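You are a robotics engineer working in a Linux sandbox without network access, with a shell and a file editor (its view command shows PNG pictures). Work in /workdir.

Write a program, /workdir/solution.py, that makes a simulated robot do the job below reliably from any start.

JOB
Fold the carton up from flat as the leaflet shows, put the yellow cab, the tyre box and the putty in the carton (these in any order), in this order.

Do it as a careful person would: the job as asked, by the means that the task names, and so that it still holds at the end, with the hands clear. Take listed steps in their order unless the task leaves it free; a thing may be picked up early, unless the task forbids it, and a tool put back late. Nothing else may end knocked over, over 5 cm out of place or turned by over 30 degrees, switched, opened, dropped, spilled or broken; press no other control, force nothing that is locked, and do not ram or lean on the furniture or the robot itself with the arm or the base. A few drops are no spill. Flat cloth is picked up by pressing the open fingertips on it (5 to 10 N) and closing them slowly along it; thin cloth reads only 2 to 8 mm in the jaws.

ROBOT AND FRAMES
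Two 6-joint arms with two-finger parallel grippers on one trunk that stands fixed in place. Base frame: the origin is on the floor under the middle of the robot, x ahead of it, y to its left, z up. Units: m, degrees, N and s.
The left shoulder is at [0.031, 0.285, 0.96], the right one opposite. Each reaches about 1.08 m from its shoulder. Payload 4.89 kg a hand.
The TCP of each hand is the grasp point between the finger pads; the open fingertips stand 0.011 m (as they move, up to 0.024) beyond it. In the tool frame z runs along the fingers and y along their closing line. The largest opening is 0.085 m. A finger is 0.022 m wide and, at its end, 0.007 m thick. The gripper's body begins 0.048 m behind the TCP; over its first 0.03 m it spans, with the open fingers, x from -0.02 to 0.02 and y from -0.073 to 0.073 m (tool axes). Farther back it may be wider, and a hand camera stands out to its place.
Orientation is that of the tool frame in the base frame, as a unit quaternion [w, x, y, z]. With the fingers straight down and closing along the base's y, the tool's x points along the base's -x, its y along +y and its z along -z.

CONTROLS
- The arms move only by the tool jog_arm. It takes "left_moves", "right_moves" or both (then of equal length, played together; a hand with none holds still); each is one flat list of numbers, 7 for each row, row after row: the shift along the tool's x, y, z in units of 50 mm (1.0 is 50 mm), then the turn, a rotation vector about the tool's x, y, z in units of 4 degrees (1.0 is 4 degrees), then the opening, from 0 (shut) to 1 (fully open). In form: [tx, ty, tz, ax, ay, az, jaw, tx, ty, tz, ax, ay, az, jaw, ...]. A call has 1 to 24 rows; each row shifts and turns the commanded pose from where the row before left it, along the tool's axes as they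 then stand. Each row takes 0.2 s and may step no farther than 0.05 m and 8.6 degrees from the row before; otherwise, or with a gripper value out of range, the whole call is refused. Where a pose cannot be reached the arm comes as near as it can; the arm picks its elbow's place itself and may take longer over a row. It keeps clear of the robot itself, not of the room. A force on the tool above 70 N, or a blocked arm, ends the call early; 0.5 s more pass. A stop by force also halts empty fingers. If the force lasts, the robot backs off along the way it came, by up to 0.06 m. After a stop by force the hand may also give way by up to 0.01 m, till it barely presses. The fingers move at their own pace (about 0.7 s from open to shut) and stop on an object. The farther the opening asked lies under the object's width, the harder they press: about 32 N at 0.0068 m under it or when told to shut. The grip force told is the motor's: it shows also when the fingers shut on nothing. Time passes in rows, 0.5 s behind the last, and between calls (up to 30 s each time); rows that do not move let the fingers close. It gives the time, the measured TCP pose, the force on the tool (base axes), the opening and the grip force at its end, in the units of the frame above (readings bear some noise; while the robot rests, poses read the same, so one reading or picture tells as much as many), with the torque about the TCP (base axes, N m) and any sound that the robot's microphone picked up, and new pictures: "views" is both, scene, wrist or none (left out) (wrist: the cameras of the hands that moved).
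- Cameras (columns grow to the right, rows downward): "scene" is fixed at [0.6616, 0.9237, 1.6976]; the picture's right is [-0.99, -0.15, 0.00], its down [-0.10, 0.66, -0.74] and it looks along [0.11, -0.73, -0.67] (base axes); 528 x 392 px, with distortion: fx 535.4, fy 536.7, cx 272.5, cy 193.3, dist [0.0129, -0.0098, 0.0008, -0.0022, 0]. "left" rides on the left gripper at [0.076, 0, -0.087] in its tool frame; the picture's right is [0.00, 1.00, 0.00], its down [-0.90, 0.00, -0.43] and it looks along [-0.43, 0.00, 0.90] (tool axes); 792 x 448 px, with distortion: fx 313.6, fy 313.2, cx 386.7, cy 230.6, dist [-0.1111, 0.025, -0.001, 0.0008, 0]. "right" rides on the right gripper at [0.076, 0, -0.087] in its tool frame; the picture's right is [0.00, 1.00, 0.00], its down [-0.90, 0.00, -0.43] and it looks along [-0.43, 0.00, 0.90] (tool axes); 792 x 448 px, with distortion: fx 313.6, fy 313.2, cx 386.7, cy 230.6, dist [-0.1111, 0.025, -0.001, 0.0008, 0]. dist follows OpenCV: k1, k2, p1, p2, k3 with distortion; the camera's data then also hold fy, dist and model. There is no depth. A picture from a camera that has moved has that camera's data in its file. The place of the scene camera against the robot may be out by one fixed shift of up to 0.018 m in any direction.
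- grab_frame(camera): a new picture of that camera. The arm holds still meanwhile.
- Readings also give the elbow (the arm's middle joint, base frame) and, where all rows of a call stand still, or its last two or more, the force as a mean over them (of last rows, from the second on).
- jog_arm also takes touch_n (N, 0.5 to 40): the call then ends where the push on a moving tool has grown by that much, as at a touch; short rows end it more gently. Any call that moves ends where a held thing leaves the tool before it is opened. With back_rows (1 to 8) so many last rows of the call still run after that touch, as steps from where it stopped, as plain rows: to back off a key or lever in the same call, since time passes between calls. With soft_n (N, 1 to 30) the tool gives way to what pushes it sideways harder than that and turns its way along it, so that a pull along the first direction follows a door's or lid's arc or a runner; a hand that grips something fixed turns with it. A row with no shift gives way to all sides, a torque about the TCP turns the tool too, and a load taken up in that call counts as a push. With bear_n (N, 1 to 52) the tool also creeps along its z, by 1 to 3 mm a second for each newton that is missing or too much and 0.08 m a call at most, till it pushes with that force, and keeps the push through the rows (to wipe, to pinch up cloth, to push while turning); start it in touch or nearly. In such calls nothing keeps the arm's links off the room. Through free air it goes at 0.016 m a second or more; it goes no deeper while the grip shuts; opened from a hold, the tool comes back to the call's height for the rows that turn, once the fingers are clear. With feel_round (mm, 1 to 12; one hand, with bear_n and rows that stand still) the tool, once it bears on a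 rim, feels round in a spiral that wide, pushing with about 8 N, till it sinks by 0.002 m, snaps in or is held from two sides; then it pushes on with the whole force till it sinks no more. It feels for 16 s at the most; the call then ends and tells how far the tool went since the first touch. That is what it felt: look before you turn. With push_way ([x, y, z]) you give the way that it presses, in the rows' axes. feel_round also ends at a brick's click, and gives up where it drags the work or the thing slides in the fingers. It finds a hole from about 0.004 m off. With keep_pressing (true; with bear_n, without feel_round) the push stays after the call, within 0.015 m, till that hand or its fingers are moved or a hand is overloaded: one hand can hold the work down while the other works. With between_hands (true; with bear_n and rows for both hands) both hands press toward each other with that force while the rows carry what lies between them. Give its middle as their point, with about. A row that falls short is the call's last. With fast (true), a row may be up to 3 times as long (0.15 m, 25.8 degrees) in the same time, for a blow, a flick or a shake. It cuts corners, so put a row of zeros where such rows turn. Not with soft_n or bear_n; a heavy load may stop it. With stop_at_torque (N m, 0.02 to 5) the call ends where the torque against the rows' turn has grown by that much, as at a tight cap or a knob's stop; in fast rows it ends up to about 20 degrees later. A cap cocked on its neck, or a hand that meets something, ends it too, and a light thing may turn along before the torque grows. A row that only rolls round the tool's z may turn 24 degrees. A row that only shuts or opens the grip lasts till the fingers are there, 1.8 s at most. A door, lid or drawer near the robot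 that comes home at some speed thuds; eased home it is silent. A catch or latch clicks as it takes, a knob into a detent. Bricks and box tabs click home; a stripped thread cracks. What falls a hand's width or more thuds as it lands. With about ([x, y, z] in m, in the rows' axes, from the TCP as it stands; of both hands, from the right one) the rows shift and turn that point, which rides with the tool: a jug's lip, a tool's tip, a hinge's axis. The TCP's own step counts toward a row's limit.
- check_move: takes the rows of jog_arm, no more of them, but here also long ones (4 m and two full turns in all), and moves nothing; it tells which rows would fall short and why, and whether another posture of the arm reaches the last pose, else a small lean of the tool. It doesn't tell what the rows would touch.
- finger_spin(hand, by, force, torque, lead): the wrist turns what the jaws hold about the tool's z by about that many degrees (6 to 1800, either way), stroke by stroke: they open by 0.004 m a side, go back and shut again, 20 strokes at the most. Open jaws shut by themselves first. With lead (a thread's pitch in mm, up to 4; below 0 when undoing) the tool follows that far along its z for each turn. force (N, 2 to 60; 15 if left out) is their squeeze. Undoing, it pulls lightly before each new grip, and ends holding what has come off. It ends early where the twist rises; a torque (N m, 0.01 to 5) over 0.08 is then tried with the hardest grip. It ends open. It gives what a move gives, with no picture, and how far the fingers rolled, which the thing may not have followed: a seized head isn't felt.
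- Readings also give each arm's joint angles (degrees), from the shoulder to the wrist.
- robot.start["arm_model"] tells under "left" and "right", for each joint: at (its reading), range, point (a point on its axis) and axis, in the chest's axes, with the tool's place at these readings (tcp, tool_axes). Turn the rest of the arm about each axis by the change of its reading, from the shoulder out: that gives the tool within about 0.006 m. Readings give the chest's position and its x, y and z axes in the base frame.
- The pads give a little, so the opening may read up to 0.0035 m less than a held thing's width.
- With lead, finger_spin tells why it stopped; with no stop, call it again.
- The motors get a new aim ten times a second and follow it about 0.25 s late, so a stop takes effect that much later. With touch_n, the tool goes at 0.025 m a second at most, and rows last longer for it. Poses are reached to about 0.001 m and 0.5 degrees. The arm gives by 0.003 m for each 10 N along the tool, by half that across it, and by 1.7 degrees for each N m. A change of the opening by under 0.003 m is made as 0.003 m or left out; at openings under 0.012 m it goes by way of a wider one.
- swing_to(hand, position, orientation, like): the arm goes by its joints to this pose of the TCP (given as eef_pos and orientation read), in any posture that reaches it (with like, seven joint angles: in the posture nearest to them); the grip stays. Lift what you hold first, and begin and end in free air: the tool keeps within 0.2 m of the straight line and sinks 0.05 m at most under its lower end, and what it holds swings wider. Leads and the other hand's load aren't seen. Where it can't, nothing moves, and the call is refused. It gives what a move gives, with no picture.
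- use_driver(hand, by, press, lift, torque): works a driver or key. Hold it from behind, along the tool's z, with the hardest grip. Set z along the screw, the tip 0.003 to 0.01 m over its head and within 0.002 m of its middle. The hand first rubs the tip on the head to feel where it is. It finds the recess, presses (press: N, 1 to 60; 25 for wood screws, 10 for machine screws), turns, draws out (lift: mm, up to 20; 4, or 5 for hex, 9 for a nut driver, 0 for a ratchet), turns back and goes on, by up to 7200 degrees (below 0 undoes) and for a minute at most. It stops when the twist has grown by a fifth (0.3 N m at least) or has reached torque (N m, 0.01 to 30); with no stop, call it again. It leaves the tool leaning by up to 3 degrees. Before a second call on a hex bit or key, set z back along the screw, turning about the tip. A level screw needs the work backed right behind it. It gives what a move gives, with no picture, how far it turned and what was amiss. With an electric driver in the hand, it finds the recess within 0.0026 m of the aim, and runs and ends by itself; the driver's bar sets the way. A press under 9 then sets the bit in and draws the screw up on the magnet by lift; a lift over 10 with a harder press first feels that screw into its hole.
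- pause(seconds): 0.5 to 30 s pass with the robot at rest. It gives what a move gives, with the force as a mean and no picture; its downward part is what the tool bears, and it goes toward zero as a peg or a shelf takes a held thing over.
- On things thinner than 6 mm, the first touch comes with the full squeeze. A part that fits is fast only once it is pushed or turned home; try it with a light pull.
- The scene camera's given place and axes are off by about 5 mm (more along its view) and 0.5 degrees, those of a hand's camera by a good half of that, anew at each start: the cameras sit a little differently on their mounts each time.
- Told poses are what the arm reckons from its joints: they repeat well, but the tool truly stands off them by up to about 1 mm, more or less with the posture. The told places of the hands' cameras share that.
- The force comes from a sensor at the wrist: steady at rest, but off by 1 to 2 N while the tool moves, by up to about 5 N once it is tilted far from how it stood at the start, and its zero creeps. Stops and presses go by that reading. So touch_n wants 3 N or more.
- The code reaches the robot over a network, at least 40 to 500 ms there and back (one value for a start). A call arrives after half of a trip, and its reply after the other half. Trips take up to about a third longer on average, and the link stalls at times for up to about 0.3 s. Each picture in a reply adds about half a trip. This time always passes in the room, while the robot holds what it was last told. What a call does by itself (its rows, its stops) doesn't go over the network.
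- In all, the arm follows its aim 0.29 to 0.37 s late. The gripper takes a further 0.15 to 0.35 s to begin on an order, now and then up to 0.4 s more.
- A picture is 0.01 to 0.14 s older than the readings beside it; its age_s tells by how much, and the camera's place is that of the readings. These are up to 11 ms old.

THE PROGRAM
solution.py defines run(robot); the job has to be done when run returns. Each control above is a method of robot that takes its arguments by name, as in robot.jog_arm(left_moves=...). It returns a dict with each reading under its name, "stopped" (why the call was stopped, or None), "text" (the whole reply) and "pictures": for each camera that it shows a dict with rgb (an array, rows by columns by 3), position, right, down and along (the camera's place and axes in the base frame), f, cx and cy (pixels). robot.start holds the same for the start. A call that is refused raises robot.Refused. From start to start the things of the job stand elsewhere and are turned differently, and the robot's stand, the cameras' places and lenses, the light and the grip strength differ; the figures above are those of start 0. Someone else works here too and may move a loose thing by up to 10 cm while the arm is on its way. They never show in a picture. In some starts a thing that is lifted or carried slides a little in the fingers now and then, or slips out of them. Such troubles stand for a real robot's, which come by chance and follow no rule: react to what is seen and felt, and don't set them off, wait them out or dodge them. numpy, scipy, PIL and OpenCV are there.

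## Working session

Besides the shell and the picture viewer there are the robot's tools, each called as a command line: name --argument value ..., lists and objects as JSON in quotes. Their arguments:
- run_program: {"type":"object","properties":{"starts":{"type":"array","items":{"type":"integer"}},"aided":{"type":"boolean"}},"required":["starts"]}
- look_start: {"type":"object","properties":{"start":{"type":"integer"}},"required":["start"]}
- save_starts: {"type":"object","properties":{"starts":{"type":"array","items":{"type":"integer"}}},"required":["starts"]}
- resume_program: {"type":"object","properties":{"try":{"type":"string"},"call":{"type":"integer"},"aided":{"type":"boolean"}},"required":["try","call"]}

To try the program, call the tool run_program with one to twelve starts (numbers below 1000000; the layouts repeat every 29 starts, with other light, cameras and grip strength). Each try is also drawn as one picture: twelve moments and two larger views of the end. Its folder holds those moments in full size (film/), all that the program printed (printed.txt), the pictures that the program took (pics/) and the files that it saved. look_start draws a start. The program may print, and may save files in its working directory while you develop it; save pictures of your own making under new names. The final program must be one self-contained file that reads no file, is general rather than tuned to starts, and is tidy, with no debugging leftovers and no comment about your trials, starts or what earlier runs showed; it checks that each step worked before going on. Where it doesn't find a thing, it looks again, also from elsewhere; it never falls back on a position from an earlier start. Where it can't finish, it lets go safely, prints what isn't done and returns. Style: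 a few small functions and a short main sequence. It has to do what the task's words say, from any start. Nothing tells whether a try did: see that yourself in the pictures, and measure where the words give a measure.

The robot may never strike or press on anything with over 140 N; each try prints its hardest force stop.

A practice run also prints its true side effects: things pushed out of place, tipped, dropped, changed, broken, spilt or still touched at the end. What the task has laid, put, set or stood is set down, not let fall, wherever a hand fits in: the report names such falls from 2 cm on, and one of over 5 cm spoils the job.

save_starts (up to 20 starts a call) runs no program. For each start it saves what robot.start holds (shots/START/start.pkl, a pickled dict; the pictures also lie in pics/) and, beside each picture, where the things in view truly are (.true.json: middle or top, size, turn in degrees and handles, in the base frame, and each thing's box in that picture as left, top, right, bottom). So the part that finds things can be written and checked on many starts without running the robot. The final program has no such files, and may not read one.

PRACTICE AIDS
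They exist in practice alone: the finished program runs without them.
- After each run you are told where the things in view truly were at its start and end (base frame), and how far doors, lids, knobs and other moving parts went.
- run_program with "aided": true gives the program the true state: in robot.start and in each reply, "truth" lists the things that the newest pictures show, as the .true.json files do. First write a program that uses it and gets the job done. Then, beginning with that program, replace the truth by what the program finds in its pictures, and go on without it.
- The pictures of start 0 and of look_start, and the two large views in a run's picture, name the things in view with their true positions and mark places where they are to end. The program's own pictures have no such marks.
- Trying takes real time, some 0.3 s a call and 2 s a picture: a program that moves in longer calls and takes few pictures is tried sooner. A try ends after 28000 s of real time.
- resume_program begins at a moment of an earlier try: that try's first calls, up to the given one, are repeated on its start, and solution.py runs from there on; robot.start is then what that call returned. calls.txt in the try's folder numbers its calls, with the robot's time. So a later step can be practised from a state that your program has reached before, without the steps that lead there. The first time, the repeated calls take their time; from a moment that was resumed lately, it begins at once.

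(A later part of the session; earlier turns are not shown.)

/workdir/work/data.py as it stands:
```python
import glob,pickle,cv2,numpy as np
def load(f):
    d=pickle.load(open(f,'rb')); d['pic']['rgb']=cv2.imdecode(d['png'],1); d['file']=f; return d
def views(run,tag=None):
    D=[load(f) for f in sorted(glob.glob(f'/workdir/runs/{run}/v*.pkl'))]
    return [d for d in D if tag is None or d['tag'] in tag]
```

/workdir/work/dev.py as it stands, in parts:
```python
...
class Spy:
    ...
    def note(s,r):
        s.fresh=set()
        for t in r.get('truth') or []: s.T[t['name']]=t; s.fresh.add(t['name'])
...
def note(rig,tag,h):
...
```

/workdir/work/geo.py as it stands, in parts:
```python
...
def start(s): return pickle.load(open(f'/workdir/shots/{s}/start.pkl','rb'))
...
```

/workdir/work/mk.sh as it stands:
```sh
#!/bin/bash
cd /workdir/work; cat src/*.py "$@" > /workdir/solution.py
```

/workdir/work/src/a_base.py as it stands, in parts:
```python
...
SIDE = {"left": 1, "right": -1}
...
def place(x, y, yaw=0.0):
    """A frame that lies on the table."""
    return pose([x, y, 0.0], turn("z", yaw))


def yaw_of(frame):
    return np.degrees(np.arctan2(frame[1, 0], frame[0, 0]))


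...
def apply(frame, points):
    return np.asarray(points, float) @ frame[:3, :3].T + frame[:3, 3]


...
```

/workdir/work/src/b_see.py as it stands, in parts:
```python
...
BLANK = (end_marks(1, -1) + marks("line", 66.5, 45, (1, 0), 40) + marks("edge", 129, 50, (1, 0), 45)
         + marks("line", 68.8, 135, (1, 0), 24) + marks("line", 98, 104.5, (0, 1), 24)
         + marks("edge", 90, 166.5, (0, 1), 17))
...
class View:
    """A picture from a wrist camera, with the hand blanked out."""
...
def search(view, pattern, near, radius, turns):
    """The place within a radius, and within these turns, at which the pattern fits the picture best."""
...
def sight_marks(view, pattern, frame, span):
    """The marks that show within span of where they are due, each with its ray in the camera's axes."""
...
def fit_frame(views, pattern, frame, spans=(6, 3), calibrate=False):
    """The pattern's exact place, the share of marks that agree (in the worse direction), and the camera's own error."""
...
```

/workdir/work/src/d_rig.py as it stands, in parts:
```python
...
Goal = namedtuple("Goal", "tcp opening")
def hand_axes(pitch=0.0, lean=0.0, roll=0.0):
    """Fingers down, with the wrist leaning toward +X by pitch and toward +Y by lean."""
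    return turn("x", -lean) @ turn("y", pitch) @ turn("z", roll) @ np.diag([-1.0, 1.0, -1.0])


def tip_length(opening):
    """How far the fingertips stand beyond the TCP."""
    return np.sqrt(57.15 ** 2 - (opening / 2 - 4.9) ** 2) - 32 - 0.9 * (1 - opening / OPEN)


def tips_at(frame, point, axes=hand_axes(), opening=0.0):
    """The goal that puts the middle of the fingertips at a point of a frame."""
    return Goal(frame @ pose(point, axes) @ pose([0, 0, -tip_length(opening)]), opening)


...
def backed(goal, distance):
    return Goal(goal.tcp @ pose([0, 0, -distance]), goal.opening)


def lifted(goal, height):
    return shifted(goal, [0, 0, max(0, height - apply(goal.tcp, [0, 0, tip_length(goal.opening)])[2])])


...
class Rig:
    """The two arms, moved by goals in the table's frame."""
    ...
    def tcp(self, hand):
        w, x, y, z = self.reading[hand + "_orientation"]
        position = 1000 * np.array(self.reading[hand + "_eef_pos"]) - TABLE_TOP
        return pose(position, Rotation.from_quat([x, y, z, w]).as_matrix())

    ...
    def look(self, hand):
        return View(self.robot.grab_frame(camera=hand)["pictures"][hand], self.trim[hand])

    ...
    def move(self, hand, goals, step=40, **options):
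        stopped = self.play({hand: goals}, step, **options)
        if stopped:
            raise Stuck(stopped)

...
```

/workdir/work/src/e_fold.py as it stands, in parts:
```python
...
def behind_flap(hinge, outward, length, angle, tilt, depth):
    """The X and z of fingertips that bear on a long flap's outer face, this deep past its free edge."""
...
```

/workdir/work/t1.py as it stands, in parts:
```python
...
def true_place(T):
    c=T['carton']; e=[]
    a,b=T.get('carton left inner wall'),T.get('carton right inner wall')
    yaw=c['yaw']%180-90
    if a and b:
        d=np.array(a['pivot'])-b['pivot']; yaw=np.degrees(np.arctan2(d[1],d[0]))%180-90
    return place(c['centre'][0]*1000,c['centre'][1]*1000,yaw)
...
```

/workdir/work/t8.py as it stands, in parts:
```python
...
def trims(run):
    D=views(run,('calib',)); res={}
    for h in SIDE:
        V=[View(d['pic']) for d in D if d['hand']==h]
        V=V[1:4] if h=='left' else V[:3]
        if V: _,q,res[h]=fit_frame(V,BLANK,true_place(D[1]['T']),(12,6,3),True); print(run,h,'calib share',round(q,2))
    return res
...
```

View /workdir/runs/036_start56/pics/003_left.png

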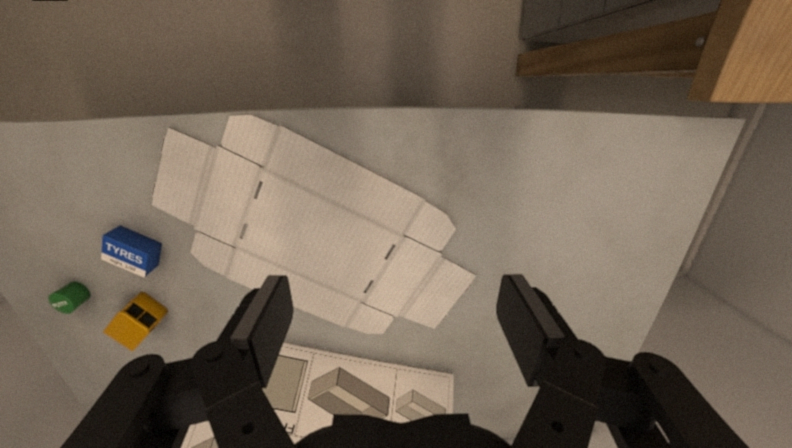

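```bash
cd /workdir/work; cat t1.py | head -20; cat > t15.py <<'E'
from t8 import *
for f in sorted(glob.glob('/workdir/runs/03[3-6]_*/')):
    run=f.split('/')[-2]
    D=[d for d in views(run,('calib',)) if d['hand']=='left']
    for d in D[:1] if run!='036_start56' else D[:3]:
        v=View(d['pic']); 
        if 'carton' not in d['T']: continue
        C=true_place(d['T'])
        S=search(v,BLANK,place(800,150),300,np.arange(-90,90,2))
        F,q,_=fit_frame([v],BLANK,S); e=inv(C)@F
        G,q2,_=fit_frame([v],BLANK,C,(12,6,3))
        n=len(sight_marks(v,BLANK,G,3))
        print(run,f'search err {e[:2,3]} {yaw_of(e):.1f} q {q:.2f} | from truth q {q2:.2f} n {n}/{len(BLANK)}')
E
python3 t15.py
```

```text
exec(open('src/a_base.py').read()+open('src/b_see.py').read())
from geo import truth,start
import time
np.set_printoptions(precision=1,suppress=True,linewidth=200)
def true_place(T):
    c=T['carton']; e=[]
    a,b=T.get('carton left inner wall'),T.get('carton right inner wall')
    yaw=c['yaw']%180-90
    if a and b:
        d=np.array(a['pivot'])-b['pivot']; yaw=np.degrees(np.arctan2(d[1],d[0]))%180-90
    return place(c['centre'][0]*1000,c['centre'][1]*1000,yaw)
if __name__=='__main__':
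  for s in range(29):
    st=start(s); C=true_place(truth(s)); o=f'{s}'
    for h in SIDE:
        t=time.time(); v=View(st['pictures'][h]); c=search(v,BLANK,place(800,150),300,np.arange(-90,90,2.)); 
        d0=inv(C)@c
        c,q,trim=fit_carton([v],BLANK,c,True); d=inv(C)@c
        o+=f' | {h} coarse {d0[:2,3]} {yaw_of(d0):.1f} fine {d[:2,3]} {yaw_of(d):.1f} q {q:.2f} t {time.time()-t:.1f}'
    print(o)
034_start10 search err [-3.1 -0.4] -0.0 q 0.62 | from truth q 0.62 n 38/40
034_start12 search err [ 3.5 -0.6] 0.4 q 0.75 | from truth q 0.69 n 37/40
034_start22 search err [-2.4 -0.1] 0.0 q 0.88 | from truth q 0.88 n 38/40
034_start28 search err [-3.2 -2.3] -0.2 q 0.88 | from truth q 0.88 n 36/40
035_start12 search err [ 3.5 -0.6] 0.4 q 0.75 | from truth q 0.69 n 37/40
035_start29 search err [-0.6  4.4] -0.3 q 0.62 | from truth q 0.56 n 37/40
035_start38 search err [-0.7 -2.1] -0.0 q 0.50 | from truth q 0.50 n 34/40
035_start42 search err [-3.9 -3.8] -0.2 q 0.69 | from truth q 0.69 n 37/40
035_start43 search err [0.3 1.2] -0.6 q 0.38 | from truth q 0.38 n 35/40
035_start51 search err [-3.2  4.7] 0.2 q 0.88 | from truth q 0.88 n 38/40
035_start52 search err [-5.3 -0.1] -0.4 q 0.50 | from truth q 0.62 n 37/40
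035_start53 search err [2.8 2.2] 0.2 q 0.44 | from truth q 0.44 n 33/40
036_start12 search err [ 3.5 -0.6] 0.4 q 0.75 | from truth q 0.69 n 37/40
036_start30 search err [-4.6  0.1] -0.2 q 0.44 | from truth q 0.38 n 32/40
036_start39 search err [-5.2 -0.1] -0.2 q 0.69 | from truth q 0.69 n 37/40
036_start47 search err [-4.8 -3. ] -0.2 q 0.81 | from truth q 0.81 n 38/40
036_start49 search err [2.6 3. ] 0.0 q 0.92 | from truth q 0.92 n 38/40
036_start51 search err [-3.2  4.7] 0.2 q 0.88 | from truth q 0.88 n 38/40
036_start53 search err [2.8 2.2] 0.2 q 0.44 | from truth q 0.44 n 33/40
036_start54 search err [1.7 2.1] 0.5 q 0.75 | from truth q 0.69 n 37/40
036_start56 search err [-5.8  1.9] 0.3 q 0.25 | from truth q 0.25 n 35/40
036_start56 search err [-3.6  1.1] 0.1 q 0.19 | from truth q 0.19 n 36/40
036_start56 search err [-4.7  0.5] -0.1 q 0.38 | from truth q 0.38 n 29/40
036_start57 search err [-0.8 -2.9] -0.1 q 0.50 | from truth q 0.50 n 37/40
```

```bash
cd /workdir/work; cat > t15.py <<'E'
from t8 import *
for f in sorted(glob.glob('/workdir/runs/03[3-6]_*/')):
    run=f.split('/')[-2]
    D=[d for d in views(run,('calib',)) if d['hand']=='left']
    for d in D[:1] if run!='036_start56' else D[:3]:
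        v=View(d['pic']); 
        if 'carton' not in d['T']: continue
        C=true_place(d['T'])
        S=search(v,BLANK,place(800,150),300,np.arange(-90,90,2))
        F,q,tr=fit_frame([v],BLANK,S,calibrate=True); e=inv(C)@F
        bad=[]
        for dx,dy,da in [(0,60,0),(0,104,0),(63,0,0),(133,0,0),(0,0,90),(30,30,20),(250,0,0),(0,203,0)]:
            v=View(d['pic']); bad.append(fit_frame([v],BLANK,C@place(dx,dy,da),calibrate=True)[1])
        print(run,f'search err {e[:2,3]} {yaw_of(e):.1f} q {q:.2f} trim {tr} | false {max(bad):.2f}')
    if run!='036_start56': trims(run)
E
python3 t15.py
```

```text
034_start10 search err [-1.7 -1. ] 0.0 q 0.88 trim [ 0.   1.  -2.9 -0.  -0.  -0. ] | false 0.25
034_start10 left calib share 0.75
034_start10 right calib share 0.79
034_start12 search err [2.7 0.2] 0.4 q 0.88 trim [ 0.   0.8 -2.   0.   0.1  0.1] | false 0.31
034_start12 left calib share 0.79
034_start12 right calib share 0.75
034_start22 search err [-2.3  0.8] -0.0 q 0.88 trim [-0.  -0.9  2.4 -0.2  0.1  0. ] | false 0.31
034_start22 left calib share 0.81
034_start22 right calib share 0.75
034_start28 search err [-0.8 -1.9] -0.2 q 0.88 trim [ 0.   0.4 -0.9 -0.2 -0.  -0. ] | false 0.29
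034_start28 left calib share 0.83
034_start28 right calib share 0.75
035_start12 search err [2.7 0.2] 0.4 q 0.88 trim [ 0.   0.8 -2.   0.   0.1  0.1] | false 0.31
035_start12 left calib share 0.79
035_start12 right calib share 0.75
035_start29 search err [0.9 2.8] -0.2 q 0.96 trim [-0.   1.2 -3.7  0.1 -0.1 -0.1] | false 0.19
035_start29 left calib share 0.83
035_start29 right calib share 0.85
035_start38 search err [-0.5  2.7] -0.0 q 1.00 trim [ 0.  -0.7  1.6 -0.1  0.5  0.1] | false 0.31
035_start38 left calib share 0.77
035_start38 right calib share 0.81
035_start42 search err [-0.6 -0.4] -0.4 q 0.88 trim [ 0.   0.3 -0.6 -0.4  0.3  0.1] | false 0.25
035_start42 left calib share 0.83
035_start42 right calib share 0.74
035_start43 search err [-0.6  1.6] -0.5 q 0.96 trim [-0.  -1.3  5.  -0.  -0.1 -0.1] | false 0.31
035_start43 left calib share 0.79
035_start43 right calib share 0.75
035_start51 search err [-0.1  4.9] 0.2 q 0.88 trim [-0.   0.2 -0.5 -0.3 -0.1 -0.1] | false 0.25
035_start51 left calib share 0.83
035_start51 right calib share 0.75
035_start52 search err [-3.5 -2. ] -0.4 q 0.92 trim [-0.   0.9 -2.4 -0.2 -0.  -0. ] | false 0.31
035_start52 left calib share 0.77
035_start52 right calib share 0.79
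035_start53 search err [0.4 1.8] 0.1 q 0.81 trim [-0.  -1.4  5.5  0.1  0.2  0.1] | false 0.38
035_start53 left calib share 0.75
035_start53 right calib share 0.6
036_start12 search err [2.7 0.2] 0.4 q 0.88 trim [ 0.   0.8 -2.   0.   0.1  0.1] | false 0.31
036_start12 left calib share 0.79
036_start12 right calib share 0.75
036_start30 search err [-3.3 -0.2] -0.2 q 0.88 trim [ 0.   1.3 -4.3  0.  -0.1 -0. ] | false 0.25
036_start30 left calib share 0.75
036_start30 right calib share 0.71
036_start39 search err [-4.8  0.4] -0.2 q 0.88 trim [-0.  -1.1  3.3 -0.2  0.   0. ] | false 0.31
036_start39 left calib share 0.77
036_start39 right calib share 0.77
036_start47 search err [-3.6 -1.3] -0.2 q 0.88 trim [-0.  -0.2  0.5  0.   0.3  0.1] | false 0.31
036_start47 left calib share 0.77
036_start47 right calib share 0.79
036_start49 search err [4.3 2.2] 0.1 q 0.92 trim [ 0.   0.5 -1.2 -0.  -0.1 -0.1] | false 0.31
036_start49 left calib share 0.79
036_start49 right calib share 0.79
036_start51 search err [-0.1  4.9] 0.2 q 0.88 trim [-0.   0.2 -0.5 -0.3 -0.1 -0.1] | false 0.25
036_start51 left calib share 0.83
036_start51 right calib share 0.75
036_start53 search err [0.4 1.8] 0.1 q 0.81 trim [-0.  -1.4  5.5  0.1  0.2  0.1] | false 0.38
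036_start53 left calib share 0.75
036_start53 right calib share 0.6
036_start54 search err [0.6 4.3] 0.4 q 0.92 trim [ 0.  -0.8  1.9 -0.1  0.2  0.1] | false 0.25
036_start54 left calib share 0.77
036_start54 right calib share 0.73
036_start56 search err [-2.4  2.1] 0.1 q 0.96 trim [-0.   1.4 -5.3 -0.2 -0.  -0. ] | false 0.25
036_start56 search err [-2.6  0.7] 0.1 q 1.00 trim [-0.   1.4 -6.2 -0.1 -0.1 -0. ] | false 0.38
036_start56 search err [-1.8  1.2] 0.1 q 0.88 trim [-0.   1.4 -4.9 -0.3 -0.1 -0. ] | false 0.31
036_start57 search err [-1.9 -3.1] -0.1 q 0.88 trim [-0.  -1.1  3.2 -0.  -0.  -0. ] | false 0.31
036_start57 left calib share 0.81
036_start57 right calib share 0.75
```

```bash
cd /workdir/runs/036_start47; tail -14 calls.txt | cut -c1-420; cat printed.txt | tail -5; cd /workdir/work; cat > t16.py <<'E'
exec(open('src/a_base.py').read()+open('src/b_see.py').read()+open('src/c_things.py').read()+open('src/d_rig.py').read()+open('src/e_fold.py').read())
np.set_printoptions(precision=1,suppress=True,linewidth=200)
carton=place(644,210,0); outward=-1
def pushing(angle):
    tilt = np.interp(angle, [40, 125], [45, 8]) if outward < 0 else 8
    x, z = behind_flap(66.5 * outward, outward, 63.5, angle, tilt, np.interp(angle, [30, 70], [20, 14]))
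    return tips_at(carton, [x, 50, z], hand_axes(outward * tilt, 15))
g=pushing(-8); b=backed(g,32)
for q in (g,b): print(apply(inv(carton)@q.tcp,[0,0,tip_length(0)]), q.tcp[:3,3], q.tcp[:3,2])
E
python3 t16.py; cat kin.py | head -60
```

```text
67 141.0 s jog_arm
68 143.7 s jog_arm
69 147.5 s jog_arm
70 148.6 s jog_arm
71 149.0 s grab_frame
72 151.4 s jog_arm
73 154.0 s jog_arm
74 158.1 s jog_arm
75 159.3 s jog_arm
76 160.4 s jog_arm
77 161.7 s jog_arm
78 164.1 s jog_arm
79 164.5 s grab_frame
80 165.1 s grab_frame
Not done: folding the carton and packing it (a hand does not get to its place).
[-122.8   50.   -30.7] [504.2 264.4 -14.3] [ 0.7 -0.2 -0.7]
[-145.4   55.9   -8.9] [481.6 270.3   7.5] [ 0.7 -0.2 -0.7]
import numpy as np
from lib import rot,DOWN,unit,reach_of
SIDE={'left':1,'right':-1}
def slack(h,p,R):
    s=SIDE[h]; W=p-0.242*R[:,2]-np.array([0.06,0.42*s,0.96])
    pan=np.arctan2(W[1],W[0])+s*np.arcsin(0.127/np.hypot(W[0],W[1]))
    n=np.array([-np.sin(pan),np.cos(pan),0]); a=unit(np.cross(R[:,2],n))
    V=W-0.1*a; V-=n*(V@n)
    return 0.817-np.linalg.norm(V)
def roll_joint(h,p,R):
    s=SIDE[h]; W=p-0.242*R[:,2]-np.array([0.06,0.42*s,0.96])
    pan=np.arctan2(W[1],W[0])+s*np.arcsin(0.127/np.hypot(W[0],W[1]))
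    n=np.array([-np.sin(pan),np.cos(pan),0]); a=unit(np.cross(R[:,2],n))
    return np.degrees(np.arctan2(R[:,1]@a,-R[:,0]@a))
def tool(pitch=0,lean=0,roll=0): return rot([1,0,0],-lean)@rot([0,1,0],pitch)@rot([0,0,1],roll)@DOWN
if __name__=='__main__':
    from geo import *
    for h in SIDE:
        st=start(9); p=np.array(st[h+'_eef_pos']); print(slack(h,p,DOWN),roll_joint(h,p,DOWN),st[h+'_joint angles'],0.817-np.sqrt(.425**2+.392**2+2*.425*.392*np.cos(np.radians(st[h+'_joint angles'][3]))))
    poses={'drag':((0,-145,60),tool(0,-10)),'back':((90,-40,60),tool(0,-25,90)),'wall':((8,-45,90),tool(0,-25)),'floor':((0,-35,90),tool(0,-20,90)),'ear':((45,-70,95),tool(6,-10)),'raise':((0,-72,75),tool()),'pack':((0,67,130),tool())}
    for xc in (0.63,0.66,0.70,0.73,0.765):
        res={}
        for k,(t,R) in poses.items():
            ys=[y for y in np.arange(-0.2,0.5,0.005) if slack('right',np.array([xc,y,0.74])+np.array(t)/1000-R[:,2]*0.024,R)>0.012]
            res[k]=round(float(max(ys)),3)
        print(xc,res)
    for s in range(29):
        T=truth(s); o=[]
        for n in('yellow cab','tyre box','putty'):
            t=T[n]; p=np.array([*t['centre'][:2],0.74+t['size'][2]-0.012]); best=[]
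            for k in (range(4) if n!='putty' else np.arange(0,4,0.2)):
                a=t['yaw']+90*k
                ok=[tl for tl in range(0,70,3) if min(slack('right',p+[0,0,dz],rot([0,0,1],a)@tool(-tl)) for dz in(0,0.06))>0.01]
                best.append(ok[0] if ok else 99)
            if min(best)>0: o.append((n,min(best[0],best[2]) if n!='putty' else min(best),min(best)))
        if o: print(s,o)
```

```bash
cd /workdir/work; cat e2.py; cat > e3.py <<'E'
def run(robot):
    rig=Rig(robot)
    print(robot.start['left_joint angles'],robot.start['left_elbow'])
    print(robot.start.get('arm_model',{}).get('left'))
    def test(goal):
        rows=[]; prev=rig.aim['left']
        for row in [lifted(backed(goal,32),60),backed(goal,32),goal]:
            ch=inv(prev.tcp)@row.tcp; spin=Rotation.from_matrix(ch[:3,:3]).as_rotvec(degrees=True)
            rows+=[*ch[:3,3]/50,*spin/4,0]; prev=row
        return robot.check_move(left_moves=[float(x) for x in rows])['text'][:330].replace('\n',' ')
    for cx,cy,tilt,lean,y in [(644,210,45,15,50),(644,210,45,10,40),(644,210,40,15,50),(634,210,40,15,50),(624,210,40,15,50),(624,210,35,15,50),(624,180,45,15,50),(644,180,45,15,50),(624,210,45,5,40),(624,210,45,25,50)]:
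        x,z=behind_flap(-66.5,-1,63.5,-8,tilt,20)
        print((cx,cy,tilt,lean,y),test(tips_at(place(cx,cy),[x,y,z],hand_axes(-tilt,lean))))
E
./mk.sh e3.py
```

```text
def check(rig,h,goals):
    nums=[];a=Goal(rig.tcp(h),0)
    for g in goals:
        ch=inv(a.tcp)@g.tcp; nums+=[*ch[:3,3]/50,*Rotation.from_matrix(ch[:3,:3]).as_rotvec(degrees=True)/4,0]; a=g
    r=rig.robot.robot.check_move(**{h+'_moves':[float(v) for v in nums]})
    return r['text']
def run(robot):
    spy=Spy(robot); rig=Rig(spy)
    rig.travel({'right':tips_at(place(650,-300),[0,0,300]),'left':tips_at(place(650,300),[0,0,200])})
    x,z=behind_flap(66.5,-1,196.5,-4,45,20); out(x,z)
    for xc in (640,690):
      for yc in (220,180,140,100):
        c=place(xc,yc)
        for tag,h,g in (('crease','left',tips_at(c,[x-45,40,z],hand_axes(-45,10))),('crease20','left',tips_at(c,[x-20,40,z],hand_axes(-45,10))),('liftL','left',tips_at(c,[-93,216,-21],hand_axes(-45,10))),('liftR','right',tips_at(c,[-93,-216,-21],hand_axes(-45,-10)))):
            t=check(rig,h,[lifted(g,100),g]); out(xc,yc,tag,t[:330].replace('\n',' | '))
```

resume_program --try "036_start47" --call 76 --aided true

```text
start 47: the program ran to its end; ended at 164 s after 10 calls; force stops 0; side effects: spares is still touched; picture: runs/037_start47/film.png
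truly, at the start (base frame, m): carton middle [0.802, 0.216, 0.741], turned -48.0 degrees; yellow cab middle [0.81, -0.122, 0.767], turned 111.0 degrees; carton inside top [0.805, 0.218, 0.743], turned -48.0 degrees; tyre box middle [0.707, -0.142, 0.758], turned 133.0 degrees; putty middle [0.952, -0.198, 0.759], turned -84.0 degrees; carton left front ear middle [0.64, 0.251, 0.741], turned to 0.0 degrees (shut 90.0, open 0.0); carton left outer wall middle [0.709, 0.32, 0.741], turned to 0.0 degrees (shut 90.0, open 0.0); carton left wall top middle [0.686, 0.346, 0.741], turned to 0.0 degrees (shut 90.0, open 0.0); carton front wall middle [0.729, 0.15, 0.741], turned to 0.0 degrees (shut 90.0, open 0.0); carton left inner wall middle [0.663, 0.371, 0.741], turned to 0.0 degrees (shut 90.0, open 0.0); carton left back ear middle [0.784, 0.381, 0.741], turned to 0.0 degrees (shut 90.0, open 0.0); carton back wall middle [0.875, 0.281, 0.741], turned to 0.0 degrees (shut 90.0, open 0.0); carton right front ear middle [0.82, 0.051, 0.741], turned to 0.0 degrees (shut 90.0, open 0.0); carton right outer wall middle [0.896, 0.111, 0.741], turned to 0.0 degrees (shut 90.0, open 0.0); carton right wall top middle [0.919, 0.085, 0.741], turned to 0.0 degrees (shut 90.0, open 0.0); carton right back ear middle [0.964, 0.18, 0.741], turned to 0.0 degrees (shut 90.0, open 0.0)
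truly, at the end (base frame, m): carton middle [0.646, 0.211, 0.741], turned -90.0 degrees; yellow cab middle [0.81, -0.122, 0.767], turned 111.0 degrees; carton inside top [0.65, 0.211, 0.743], turned -90.0 degrees; tyre box middle [0.707, -0.142, 0.758], turned 133.0 degrees; putty middle [0.952, -0.198, 0.759], turned -84.0 degrees; carton right outer wall middle [0.647, 0.071, 0.742], turned to 0.1 degrees (shut 90.0, open 0.0); carton front wall middle [0.548, 0.21, 0.742], turned to 0.8 degrees (shut 90.0, open 0.0); carton left front ear middle [0.548, 0.345, 0.742], turned to -0.1 degrees (shut 90.0, open 0.0); carton back wall middle [0.741, 0.211, 0.755], turned to 25.1 degrees (shut 90.0, open 0.0); carton right back ear middle [0.74, 0.076, 0.754], turned to 0.1 degrees (shut 90.0, open 0.0); carton right wall top middle [0.647, 0.036, 0.742], turned to 0.3 degrees (shut 90.0, open 0.0); carton right front ear middle [0.55, 0.075, 0.742], turned to -0.1 degrees (shut 90.0, open 0.0); carton right inner wall middle [0.647, 0.001, 0.742], turned to 0.0 degrees (shut 90.0, open 0.0); carton left outer wall middle [0.645, 0.351, 0.742], turned to 0.1 degrees (shut 90.0, open 0.0); carton left wall top middle [0.645, 0.386, 0.742], turned to 0.1 degrees (shut 90.0, open 0.0); carton left back ear middle [0.739, 0.346, 0.754], turned to 0.0 degrees (shut 90.0, open 0.0)
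truly, parts that move: carton left front ear turns from 90 (shut) to 0 (open) degrees: 0 at the start, -0.1 to 0 on the way, -0.1 at the end; carton left outer wall turns from 90 (shut) to 0 (open) degrees: 0 at the start, 0 to 1.6 on the way, 0.1 at the end; carton left wall top turns from 90 (shut) to 0 (open) degrees: 0 at the start, 0 to 0.2 on the way, 0.1 at the end; carton front wall turns from 90 (shut) to 0 (open) degrees: 0 at the start, 0 to 4.2 on the way, 0.8 at the end; carton left inner wall turns from 90 (shut) to 0 (open) degrees: 0 at the start, 0 to 0 on the way, -0 at the end; carton left back ear turns from 90 (shut) to 0 (open) degrees: 0 at the start, 0 to 0 on the way, 0 at the end; carton back wall turns from 90 (shut) to 0 (open) degrees: 0 at the start, 0 to 58.8 on the way, 25.1 at the end; carton right front ear turns from 90 (shut) to 0 (open) degrees: 0 at the start, -0.1 to 0.1 on the way, -0.1 at the end
[-6.6, 55.2, 0.0, 152.6, 252.7, 74.8, 6.3] [0.4081, 0.4529, 1.2019]
{'at': [6.18, 12.68, 0.0, 97.12, 109.74, 89.98, 6.17], 'range': [[-170.0, 170.0], [-95.0, 112.0], [0.0, 0.0], [2.0, 164.0], [-66.0, 273.0], [-170.0, 170.0], [-175.0, 175.0]], 'point': [[0.06, 0.42, 0.0], [0.0451, 0.2828, 0.0], [0.0451, 0.2828, 0.0], [0.152, 0.403, 0.4146], [0.5187, 0.3633, 0.2818], [0.505, 0.237, 0.2818], [0.6043, 0.2262, 0.1817]], 'axis': [[0.0, 0.0, -1.0], [0.1077, 0.9942, 0.0], [0.0, 0.0, 0.0], [0.1077, 0.9942, 0.0], [-0.1077, -0.9942, 0.0], [0.9942, -0.1077, -0.0012], [0.0012, 0.0002, 1.0]], 'slides': [False, False, False, False, False, False, False], 'tcp': [0.6041, 0.2262, 0.0397], 'tool_axes': [[-1.0, 0.0001, 0.0012], [0.0001, 1.0, -0.0002], [-0.0012, -0.0002, -1.0]]}
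(644, 210, 45, 15, 50) left hand would fall short: row 2 (row 2: the arm would meet the robot's body; short by 0.016 m and 0.0 degrees; another posture of the arm reaches the last pose)
(644, 210, 45, 10, 40) every row is in reach
(644, 210, 40, 15, 50) every row is in reach
(634, 210, 40, 15, 50) every row is in reach
(624, 210, 40, 15, 50) left hand would fall short: row 2 (row 2: the arm would meet the robot's body; short by 0.024 m and 0.0 degrees; another posture of the arm reaches the last pose)
(624, 210, 35, 15, 50) every row is in reach
(624, 180, 45, 15, 50) left hand would fall short: row 2 (row 2: the arm would meet the robot's body; short by 0.026 m and 0.0 degrees; another posture of the arm reaches the last pose)
(644, 180, 45, 15, 50) every row is in reach
(624, 210, 45, 5, 40) every row is in reach
(624, 210, 45, 25, 50) left hand would fall short: row 1, 2, 3 (row 1: the arm would meet the robot's body; short by 0.058 m and 10.0 degrees; no clear posture reaches the last pose from here; it does with the tool turned by [-8.0, 6.0, -11.0] degrees about the base axes)
```

View /workdir/runs/037_start47/film.png

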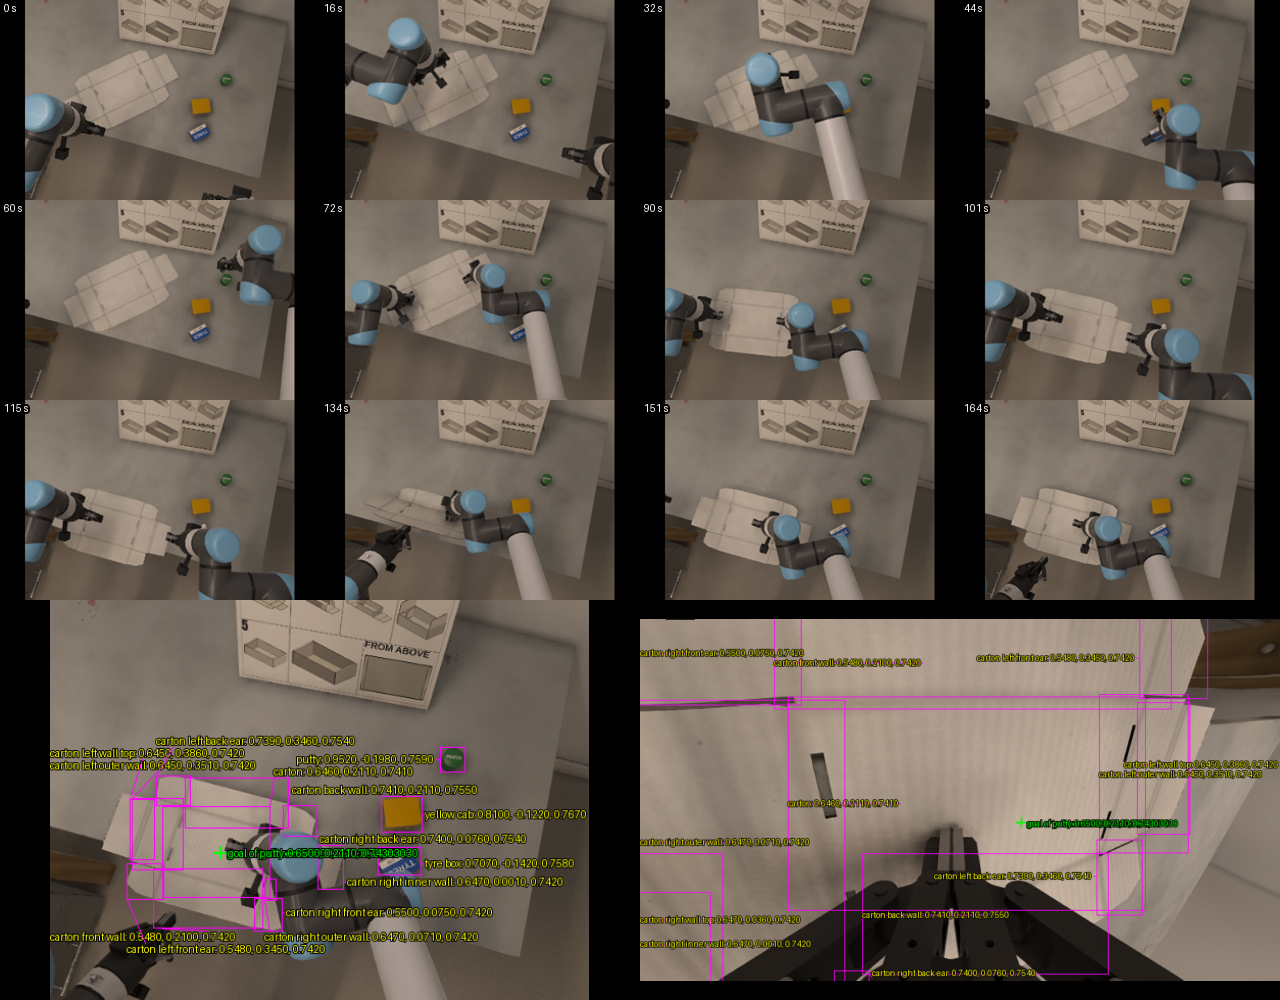

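```bash
cd /workdir; grep -rl spares --include=*.json --include=*.txt . | head; 
```

```text
(no output)
```

```bash
cd /workdir/work; sed -n 186,198p ../runs/036_start51/calls.txt; cat > e3.py <<'E'
def run(robot):
    spy=Spy(robot); rig=Rig(spy); hand='right'
    rig.aim['left']=Goal(rig.tcp('left'),53); rig.aim['right']=Goal(rig.tcp('right'),42)
    carton=place(701.0,214.1,-0.2)
    def at(inner, z, opening):
        return tips_at(carton, [0, SIDE[hand] * (inner + max(opening, 10) / 2), z], opening=opening)
    note(rig,'start',hand)
    rig.aim['right']=at(72,75,42)._replace(tcp=rig.tcp('right'))
    for z in range(71,34,-4):
        rig.move(hand,[at(72,z,42)]); note(rig,f'z{z}',hand)
        if z in(67,59,51,43,35): rig.look('right')
    for a in [(75, 27, 38), (76, 23, 38), (78, 19, 34), (79, 13, 34)]:
        rig.move(hand,[at(*a)],step=4.4); note(rig,f'{a}',hand)
    rig.look('right'); rig.look('left')
E
./mk.sh dev.py e3.py
```

```text
186 426.4 s jog_arm
187 431.4 s jog_arm
188 436.0 s jog_arm
189 438.1 s jog_arm
190 439.6 s jog_arm
191 440.9 s jog_arm
192 442.9 s jog_arm
193 444.6 s jog_arm
194 451.5 s jog_arm
195 455.7 s jog_arm
196 459.9 s jog_arm
197 461.4 s jog_arm
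198 462.9 s jog_arm
```

resume_program --try "036_start51" --call 195 --aided true

```text
start 51: the program ran to its end; ended at 476 s after 21 calls; force stops 0; side effects: spares left front ear is still touched; spares left back ear is still touched; spares right inner is still touched; picture: runs/038_start51/film.png
truly, at the start (base frame, m): carton middle [0.827, 0.233, 0.741], turned -114.0 degrees; yellow cab middle [0.947, -0.025, 0.767], turned 165.0 degrees; carton inside top [0.831, 0.232, 0.743], turned -114.0 degrees; tyre box middle [1.017, -0.137, 0.758], turned -20.0 degrees; putty middle [0.726, -0.087, 0.759], turned 126.0 degrees; carton right front ear middle [0.684, 0.149, 0.741], turned to 0.0 degrees (shut 90.0, open 0.0); carton front wall middle [0.737, 0.273, 0.741], turned to 0.0 degrees (shut 90.0, open 0.0); carton right outer wall middle [0.771, 0.105, 0.741], turned to 0.0 degrees (shut 90.0, open 0.0); carton right wall top middle [0.757, 0.073, 0.741], turned to 0.0 degrees (shut 90.0, open 0.0); carton right inner wall middle [0.743, 0.042, 0.741], turned to 0.0 degrees (shut 90.0, open 0.0); carton left front ear middle [0.793, 0.396, 0.741], turned to 0.0 degrees (shut 90.0, open 0.0)
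truly, at the end (base frame, m): carton middle [0.702, 0.213, 0.741], turned -90.0 degrees; yellow cab middle [0.875, -0.082, 0.767], turned -157.0 degrees; carton inside top [0.706, 0.213, 0.743], turned -90.0 degrees; tyre box middle [0.914, -0.203, 0.758], turned 14.0 degrees; putty middle [0.735, -0.103, 0.759], turned 131.0 degrees; carton right inner wall middle [0.701, 0.124, 0.775], turned to 57.2 degrees (shut 90.0, open 0.0); carton right outer wall middle [0.701, 0.105, 0.773], turned to 90.2 degrees (shut 90.0, open 0.0); carton right wall top middle [0.701, 0.109, 0.804], turned to 99.0 degrees (shut 90.0, open 0.0); carton right front ear middle [0.663, 0.108, 0.773], turned to 89.8 degrees (shut 90.0, open 0.0); carton left back ear middle [0.741, 0.324, 0.774], turned to 78.8 degrees (shut 90.0, open 0.0); carton left front ear middle [0.663, 0.322, 0.773], turned to 81.5 degrees (shut 90.0, open 0.0); carton left outer wall middle [0.702, 0.353, 0.741], turned to 0.0 degrees (shut 90.0, open 0.0); carton left wall top middle [0.702, 0.388, 0.742], turned to 0.1 degrees (shut 90.0, open 0.0); carton front wall middle [0.633, 0.213, 0.773], turned to 86.7 degrees (shut 90.0, open 0.0); carton back wall middle [0.77, 0.213, 0.773], turned to 86.3 degrees (shut 90.0, open 0.0); carton left inner wall middle [0.702, 0.422, 0.742], turned to -0.0 degrees (shut 90.0, open 0.0)
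truly, parts that move: carton right front ear turns from 90 (shut) to 0 (open) degrees: 0 at the start, -0.1 to 147 on the way, 89.8 at the end; carton front wall turns from 90 (shut) to 0 (open) degrees: 0 at the start, 0 to 132.8 on the way, 86.7 at the end; carton right outer wall turns from 90 (shut) to 0 (open) degrees: 0 at the start, 0 to 95.9 on the way, 90.2 at the end; carton right wall top turns from 90 (shut) to 0 (open) degrees: 0 at the start, 0 to 99.2 on the way, 99 at the end; carton right inner wall turns from 90 (shut) to 0 (open) degrees: 0 at the start, 0 to 57.2 on the way, 57.2 at the end; carton left front ear turns from 90 (shut) to 0 (open) degrees: 0 at the start, -0.1 to 142.6 on the way, 81.5 at the end; carton left outer wall turns from 90 (shut) to 0 (open) degrees: 0 at the start, 0 to 1.5 on the way, 0 at the end; carton back wall turns from 90 (shut) to 0 (open) degrees: 0 at the start, 0 to 134.6 on the way, 86.3 at the end
```

```bash
cd /workdir/runs; sed -E 's/ e[LR][BF]=[-0-9]+//g' 038_start51/log.txt | cut -c1-160; ls 038_start51/pics | tail -20
```

```text
[0] start: tip [  0.5 -90.4  76.7] F [0.9 0.8 2.8] w 40.7 g 0.6 C(702.0,213.0,-0.2) R1=87 R2=47 R3=36 wB=86
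[1] z71: tip [ -1.2 -92.3  70.8] F [1.1 1.  2.6] w 40.3 g 0.3 C(702.0,213.0,-0.2) R1=86 R2=55 R3=37 wF=87
[2] z67: tip [ -1.3 -92.5  66.5] F [1.3 1.  2.8] w 40.3 g 0.7 C(702.0,213.0,-0.2) R1=85 R2=61 R3=37 wF=87
[4] z63: tip [ -1.1 -92.2  63.6] F [0.9 0.3 3.3] w 40.7 g 1.6 C(702.0,213.0,-0.2) R1=86 R2=65 R3=37 wF=87
[5] z59: tip [ -1.4 -91.9  61.6] F [0.1 0.  7.3] w 41.1 g 2.2 C(702.0,213.0,0.0) R1=87 R2=67 R3=37 wB=86 wF=87
[7] z55: tip [ -1.3 -92.2  54.7] F [0.8 0.6 2.5] w 40.3 g 0.7 C(702.0,213.0,0.0) R1=88 R2=77 R3=35 wB=86 wF=87
[8] z51: tip [ -1.4 -92.3  50.6] F [1.1 0.8 2.4] w 40.3 g 0.4 C(702.0,213.0,0.0) R1=88 R2=83 R3=35 wB=86 wF=87
[10] z47: tip [ -1.5 -92.3  46.7] F [0.7 0.5 2.1] w 40.3 g 0.3 C(702.0,213.0,0.0) R1=90 R2=87 R3=35 wB=86 wF=87
[11] z43: tip [ -1.5 -92.3  42.4] F [0.7 0.7 2.4] w 40.3 g 0.7 C(702.0,213.0,0.0) R1=90 R2=92 R3=35 wB=86 wF=87
[13] z39: tip [ -1.9 -92.1  39. ] F [0.6 0.5 2.6] w 40.3 g 0.2 C(702.0,213.0,0.0) R1=90 R2=96 R3=34 wB=86 wF=87
[14] z35: tip [ -1.9 -92.2  35.1] F [0.5 0.8 2.9] w 40.3 g 0.8 C(702.0,213.0,0.0) R1=90 R2=99 R3=36 wB=86 wF=87
[16] (75, 27, 38): tip [ -1.5 -93.   28. ] F [0.3 1.2 3.1] w 37.7 g 1.3 C(702.0,213.0,0.0) R1=90 R2=99 R3=44 wB=86 wF=87
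[17] (76, 23, 38): tip [ -1.5 -94.3  23. ] F [-0.1  1.2  2.6] w 38.1 g 1.1 C(702.0,213.0,0.0) R1=90 R2=99 R3=48 wB=86 wF=87
[18] (78, 19, 34): tip [ -1.3 -94.   19.1] F [0.9 1.4 2.3] w 34.0 g 0.5 C(702.0,213.0,0.0) R1=90 R2=99 R3=52 wB=86 wF=87
[19] (79, 13, 34): tip [ -1.8 -95.7  12.9] F [0.7 1.5 2.3] w 34.0 g 0.5 C(702.0,213.0,0.0) R1=90 R2=99 R3=57 wB=86 wF=87
238_right.json
238_right.png
241_right.json
241_right.png
244_right.json
244_right.png
247_right.json
247_right.png
251_right.json
251_right.png
256_right.json
256_right.png
257_left.json
257_left.png
```

```bash
cd /workdir/runs; head -1 036_start39/log.txt | cut -c1-120; sed -n '/tucked/,$p' 036_start39/log.txt | sed -E 's/ e[LR][BF]=[-0-9]+//g' | cut -c1-150 | head -30; for d in 036_start{12,30,53}; do echo == $d; sed -n '/ridge/,$p' $d/log.txt | sed -E 's/ e[LR][BF]=[-0-9]+//g; s/ g [0-9.]+//' | grep -v seen | cut -c1-150 | head -16; done
```

```text
edge (699.6,168.4,0.1) right -453 fold (741.6,163.5,0.1) pack (786.7,13.5,0.1) {'left': array([ 0.8,  1.8,  4.3, -0.2, -
[197] tucked: tip [  -3.5 -103.6   90.3] F [ 0.1  0.7 -0.1] w 40.5 g 0.1 C(743.0,163.0,1.4) R1=90 R2=80 R3=99 wB=88
[202] ridge: tip [  -2.6 -100.4   64.3] F [-4.1 -0.1 19.8] w 0.0 g 34.9 C(743.0,163.0,1.4) R1=90 R2=91 R3=88 wB=88 wF=88
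[207] t=469.7 look right (743.7,165.3,1.8) err (0.7,2.2,0.4)
[216] t=487.2 look right (740.5,163.0,1.9) err (1.5,1.9,0.4)
[225] t=504.9 look right (740.5,164.1,1.7) err (0.6,2.1,0.5)
[234] t=522.4 look right (740.3,162.6,1.8) err (0.4,1.6,0.4)
[243] t=540.0 look right (741.4,165.0,1.8) err (0.5,1.9,0.6)
[252] t=557.6 look right (739.9,161.7,1.8) err (1.0,1.7,0.5)
[261] t=575.3 look right (741.5,165.1,1.7) err (0.5,2.1,0.5)
[270] t=592.8 look right (740.2,162.7,1.8) err (1.3,1.7,0.8)
[279] t=610.4 look right (741.2,164.3,1.6) err (0.2,1.3,0.4)
[288] t=628.0 look right (739.7,163.0,1.6) err (0.7,1.9,0.6)
[297] t=645.5 look right (742.3,164.3,1.6) err (0.4,2.3,0.3)
[306] t=663.0 look right (739.7,162.6,1.6) err (0.7,1.6,0.6)
!! STUCK the carton does not slide to its place run:1230 < run:1134 < fold_carton:822 < fold_end:801 < bring:607
[312] TROUBLE left: tip [ -2.8 260.9 169.8] F [ 1.1  0.1 -0.2] w 0.0 g 36.7 
[312] TROUBLE right: tip [  3.3 -32.   96.7] F [-0.1  0.   1.5] w 60.0 g 0.0 
[316] end: tip [ -2.5 274.4 207.5] F [ 0.7 -0.5 -0.8] w 0.0 g 36.6 C(740.0,162.0,1.0) R1=90 R2=91 R3=88 wB=88 wF=88
FINAL tyre box (133.3,-318.4,-163.0) 0.758 0
FINAL yellow cab (112.8,-458.1,98.0) 0.767 0
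FINAL putty (244.3,-433.4,-105.0) 0.759 0
== 036_start12
[181] ridge: tip [   0.2 -102.5   65.3] F [-2.2 -0.5 19.7] w 0.0 C(652.0,214.0,-0.6) R1=90 R2=89 R3=90 wB=88 wF=88
[186] t=379.7 look right (651.2,214.2,-0.7) err (-0.8,1.2,-0.1)
[190] under: tip [-62.7 217.6 -21.3] F [1.7 0.5 0.5] w 0.0 C(652.0,213.0,-0.6) R1=90 R2=89 R3=90 wB=88 wF=88
[191] top: tip [-56.1 141.8  98.8] F [1.6 1.1 0.5] w 0.0 C(652.0,213.0,-0.8) L1=75 L2=6 L3=5 R1=90 R2=89 R3=90 wB=88 wF=88
[192] lifted: tip [-86.6 216.5  13.6] F [2.  0.6 0.1] w 0.0 C(652.0,213.0,-0.9) L1=36 L2=1 L3=1 R1=90 R2=89 R3=90 wB=88 wF=88
[194] up: tip [ -1.6 122.  114.3] F [0.5 1.1 1.6] w 0.0 C(652.0,213.0,-0.8) L1=85 L2=5 L3=4 R1=90 R2=89 R3=90 wB=88 wF=88
[195] over: tip [-1.9 73.  74.6] F [-0.5 -0.3  3.4] w 0.0 C(652.0,213.0,-0.8) L1=90 L2=66 L3=12 R1=90 R2=89 R3=90 wB=88 wF=88
   [196] STOP stopped in row 4 (right hand): the held thing left the tool; the commanded pose is now the measured one
[200] open: tip [-1.1 98.  75.5] F [-0.2 -0.5  2.3] w 40.7 C(652.0,209.0,-0.6) L1=86 L2=72 L3=8 R1=90 R2=89 R3=90 wB=88 wF=88
[201] low: tip [-2.3 93.5 13.9] F [-0.4  0.3  2.4] w 34.4 C(653.0,217.0,-0.6) L1=89 L2=98 L3=54 R1=90 R2=89 R3=90 wB=88 wF=88
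[206] squeezed: tip [ -2.4 105.3  14. ] F [-0.6 -0.5  0.3] w 9.2 C(653.0,214.0,-0.8) L1=90 L2=79 L3=102 R1=90 R2=89 R3=90 wB=88 wF=88
[211] tucked: tip [ -2.4 103.5  90.5] F [-0.4 -0.   0. ] w 40.5 C(653.0,215.0,-0.8) L1=90 L2=79 L3=100 R1=90 R2=89 R3=90 wB=88 wF=88
   [214] heard: click, click
[215] ridge: tip [ -2.6 101.   64.1] F [-6.2 -0.3 21.4] w 0.0 C(653.0,215.0,-0.8) L1=90 L2=94 L3=86 R1=90 R2=89 R3=90 wB=89 wF=89
[220] t=453.1 look right (651.8,214.1,-1.3) err (-1.2,-1.0,-0.2)
   [225] STOP stopped in row 4 (right hand): the held thing left the tool; the commanded pose is now the measured one
== 036_start30
[170] ridge: tip [  -1.4 -101.9   65.2] F [-4.1 -1.  20.1] w 0.0 C(653.0,213.0,-0.2) R1=90 R2=88 R3=91 wB=88 wF=88
[175] t=432.0 look right (653.2,214.9,-0.1) err (-0.8,1.9,0.1)
[179] under: tip [-63.4 217.6 -21.5] F [ 1.7 -1.3 -0.7] w 0.0 C(654.0,213.0,-0.2) R1=90 R2=88 R3=91 wB=88 wF=88
[180] top: tip [-57.1 142.1  99.3] F [ 1.6 -0.1 -1.3] w 0.0 C(654.0,213.0,-0.5) L1=74 L2=6 L3=6 R1=90 R2=88 R3=91 wB=87 wF=88
[181] lifted: tip [-87.4 216.7  13.9] F [ 1.5 -0.8 -1.1] w 0.0 C(654.0,213.0,-0.4) L1=36 L2=1 L3=1 R1=90 R2=88 R3=91 wB=87 wF=88
[183] up: tip [ -1.4 124.  113.8] F [0.2 1.  0.6] w 0.0 C(654.0,213.0,-0.5) L1=84 L2=5 L3=4 R1=90 R2=88 R3=91 wB=87 wF=88
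[184] over: tip [-0.9 74.2 75.7] F [0.7 0.  3.6] w 0.0 C(654.0,213.0,-0.3) L1=90 L2=66 L3=12 R1=90 R2=88 R3=91 wB=87 wF=88
   [185] STOP stopped in row 4 (right hand): the held thing left the tool; the commanded pose is now the measured one
[189] open: tip [ -0.7 100.2  76.3] F [ 0.6 -0.3  2.8] w 43.0 C(654.0,208.0,-0.6) L1=87 L2=71 L3=8 R1=90 R2=88 R3=91 wB=88 wF=88
[190] low: tip [-0.9 92.  14.7] F [0.1 0.6 4.1] w 34.3 C(654.0,219.0,-0.3) L1=89 L2=98 L3=54 R1=90 R2=88 R3=91 wB=88 wF=88
   [193] STOP stopped in row 3 (left hand): the held thing left the tool; the commanded pose is now the measured one
   [193] heard: click, click
[196] squeezed: tip [ -0.3 105.5  12.6] F [ 0.5 -0.2  0.3] w 9.1 C(654.0,215.0,0.0) L1=90 L2=81 L3=99 R2=88 R3=91 wB=89 wF=89
[201] tucked: tip [ -0.4 103.5  90.2] F [0.2 0.5 0.5] w 39.5 C(654.0,216.0,0.0) L1=90 L2=82 L3=98 R1=90 R2=88 R3=91 wB=89 wF=89
[205] ridge: tip [ -0.4 101.5  65.4] F [-5.7 -0.5 21.3] w 0.0 C(654.0,216.0,0.0) L1=90 L2=93 L3=87 R1=90 R2=88 R3=91 wB=89 wF=89
[210] t=521.4 look right (653.3,217.1,-0.4) err (-0.7,1.1,-0.4)
== 036_start53
[186] ridge: tip [  -1.7 -100.2   65.8] F [-3.5 -1.5 21.2] w 0.0 C(702.0,210.0,0.4) R1=90 R2=90 R3=89 wB=87 wF=87
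[191] t=393.6 look right (700.3,212.0,0.3) err (-1.6,2.0,-0.1)
[195] under: tip [-63.5 217.1 -21.4] F [2.8 0.9 2.4] w 0.0 C(702.0,210.0,0.4) R1=90 R2=90 R3=89 wB=88 wF=88
[196] top: tip [-58.5 142.   98.6] F [3.1 1.4 1.9] w 0.0 C(703.0,210.0,0.0) L1=74 L2=6 L3=6 R1=90 R2=90 R3=89 wB=87 wF=87
[197] lifted: tip [-88.  216.6  13.3] F [ 3.1 -0.   1.9] w 0.0 C(703.0,210.0,0.2) L1=36 L2=1 L3=1 R1=90 R2=90 R3=89 wB=87 wF=87
[199] up: tip [ -3.3 124.5 114.3] F [0.9 1.  0. ] w 0.0 C(703.0,210.0,0.0) L1=84 L2=5 L3=4 R1=90 R2=90 R3=89 wB=87 wF=87
[200] over: tip [-3.4 74.7 75.3] F [ 2.3 -0.4  2.4] w 0.0 C(703.0,210.0,0.0) L1=90 L2=66 L3=12 R1=90 R2=90 R3=89 wB=87 wF=87
   [201] STOP stopped in row 4 (right hand): the held thing left the tool; the commanded pose is now the measured one
[205] open: tip [ -2.9 100.3  76.3] F [ 0.4 -0.5  1.9] w 40.6 C(704.0,206.0,0.3) L1=87 L2=70 L3=8 R1=90 R2=90 R3=89 wB=88 wF=87
[206] low: tip [-1.4 93.  14.8] F [1.3 0.3 2. ] w 34.7 C(703.0,216.0,0.3) L1=89 L2=98 L3=54 R1=90 R2=90 R3=89 wB=88 wF=88
   [209] STOP stopped in row 3 (left hand): the held thing left the tool; the commanded pose is now the measured one
   [212] heard: click, click
[212] squeezed: tip [ -2.6 105.   12.8] F [ 1.1  0.2 -0.8] w 9.4 C(703.0,213.0,0.3) L1=90 L2=81 L3=100 R1=90 R2=90 R3=89 wB=89 wF=89
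[217] tucked: tip [ -3.4 103.8  89.8] F [ 0.9  0.7 -1.1] w 41.0 C(703.0,213.0,0.3) L1=90 L2=81 L3=98 R1=90 R2=90 R3=89 wB=89 wF=89
[221] ridge: tip [ -3.1 101.6  64.6] F [-4.4 -1.9 19.8] w 0.0 C(703.0,213.0,0.0) L1=90 L2=95 L3=85 R1=90 R2=90 R3=89 wB=89 wF=89
[226] t=470.6 look right (700.9,213.5,-0.2) err (-2.1,0.5,-0.5)
```

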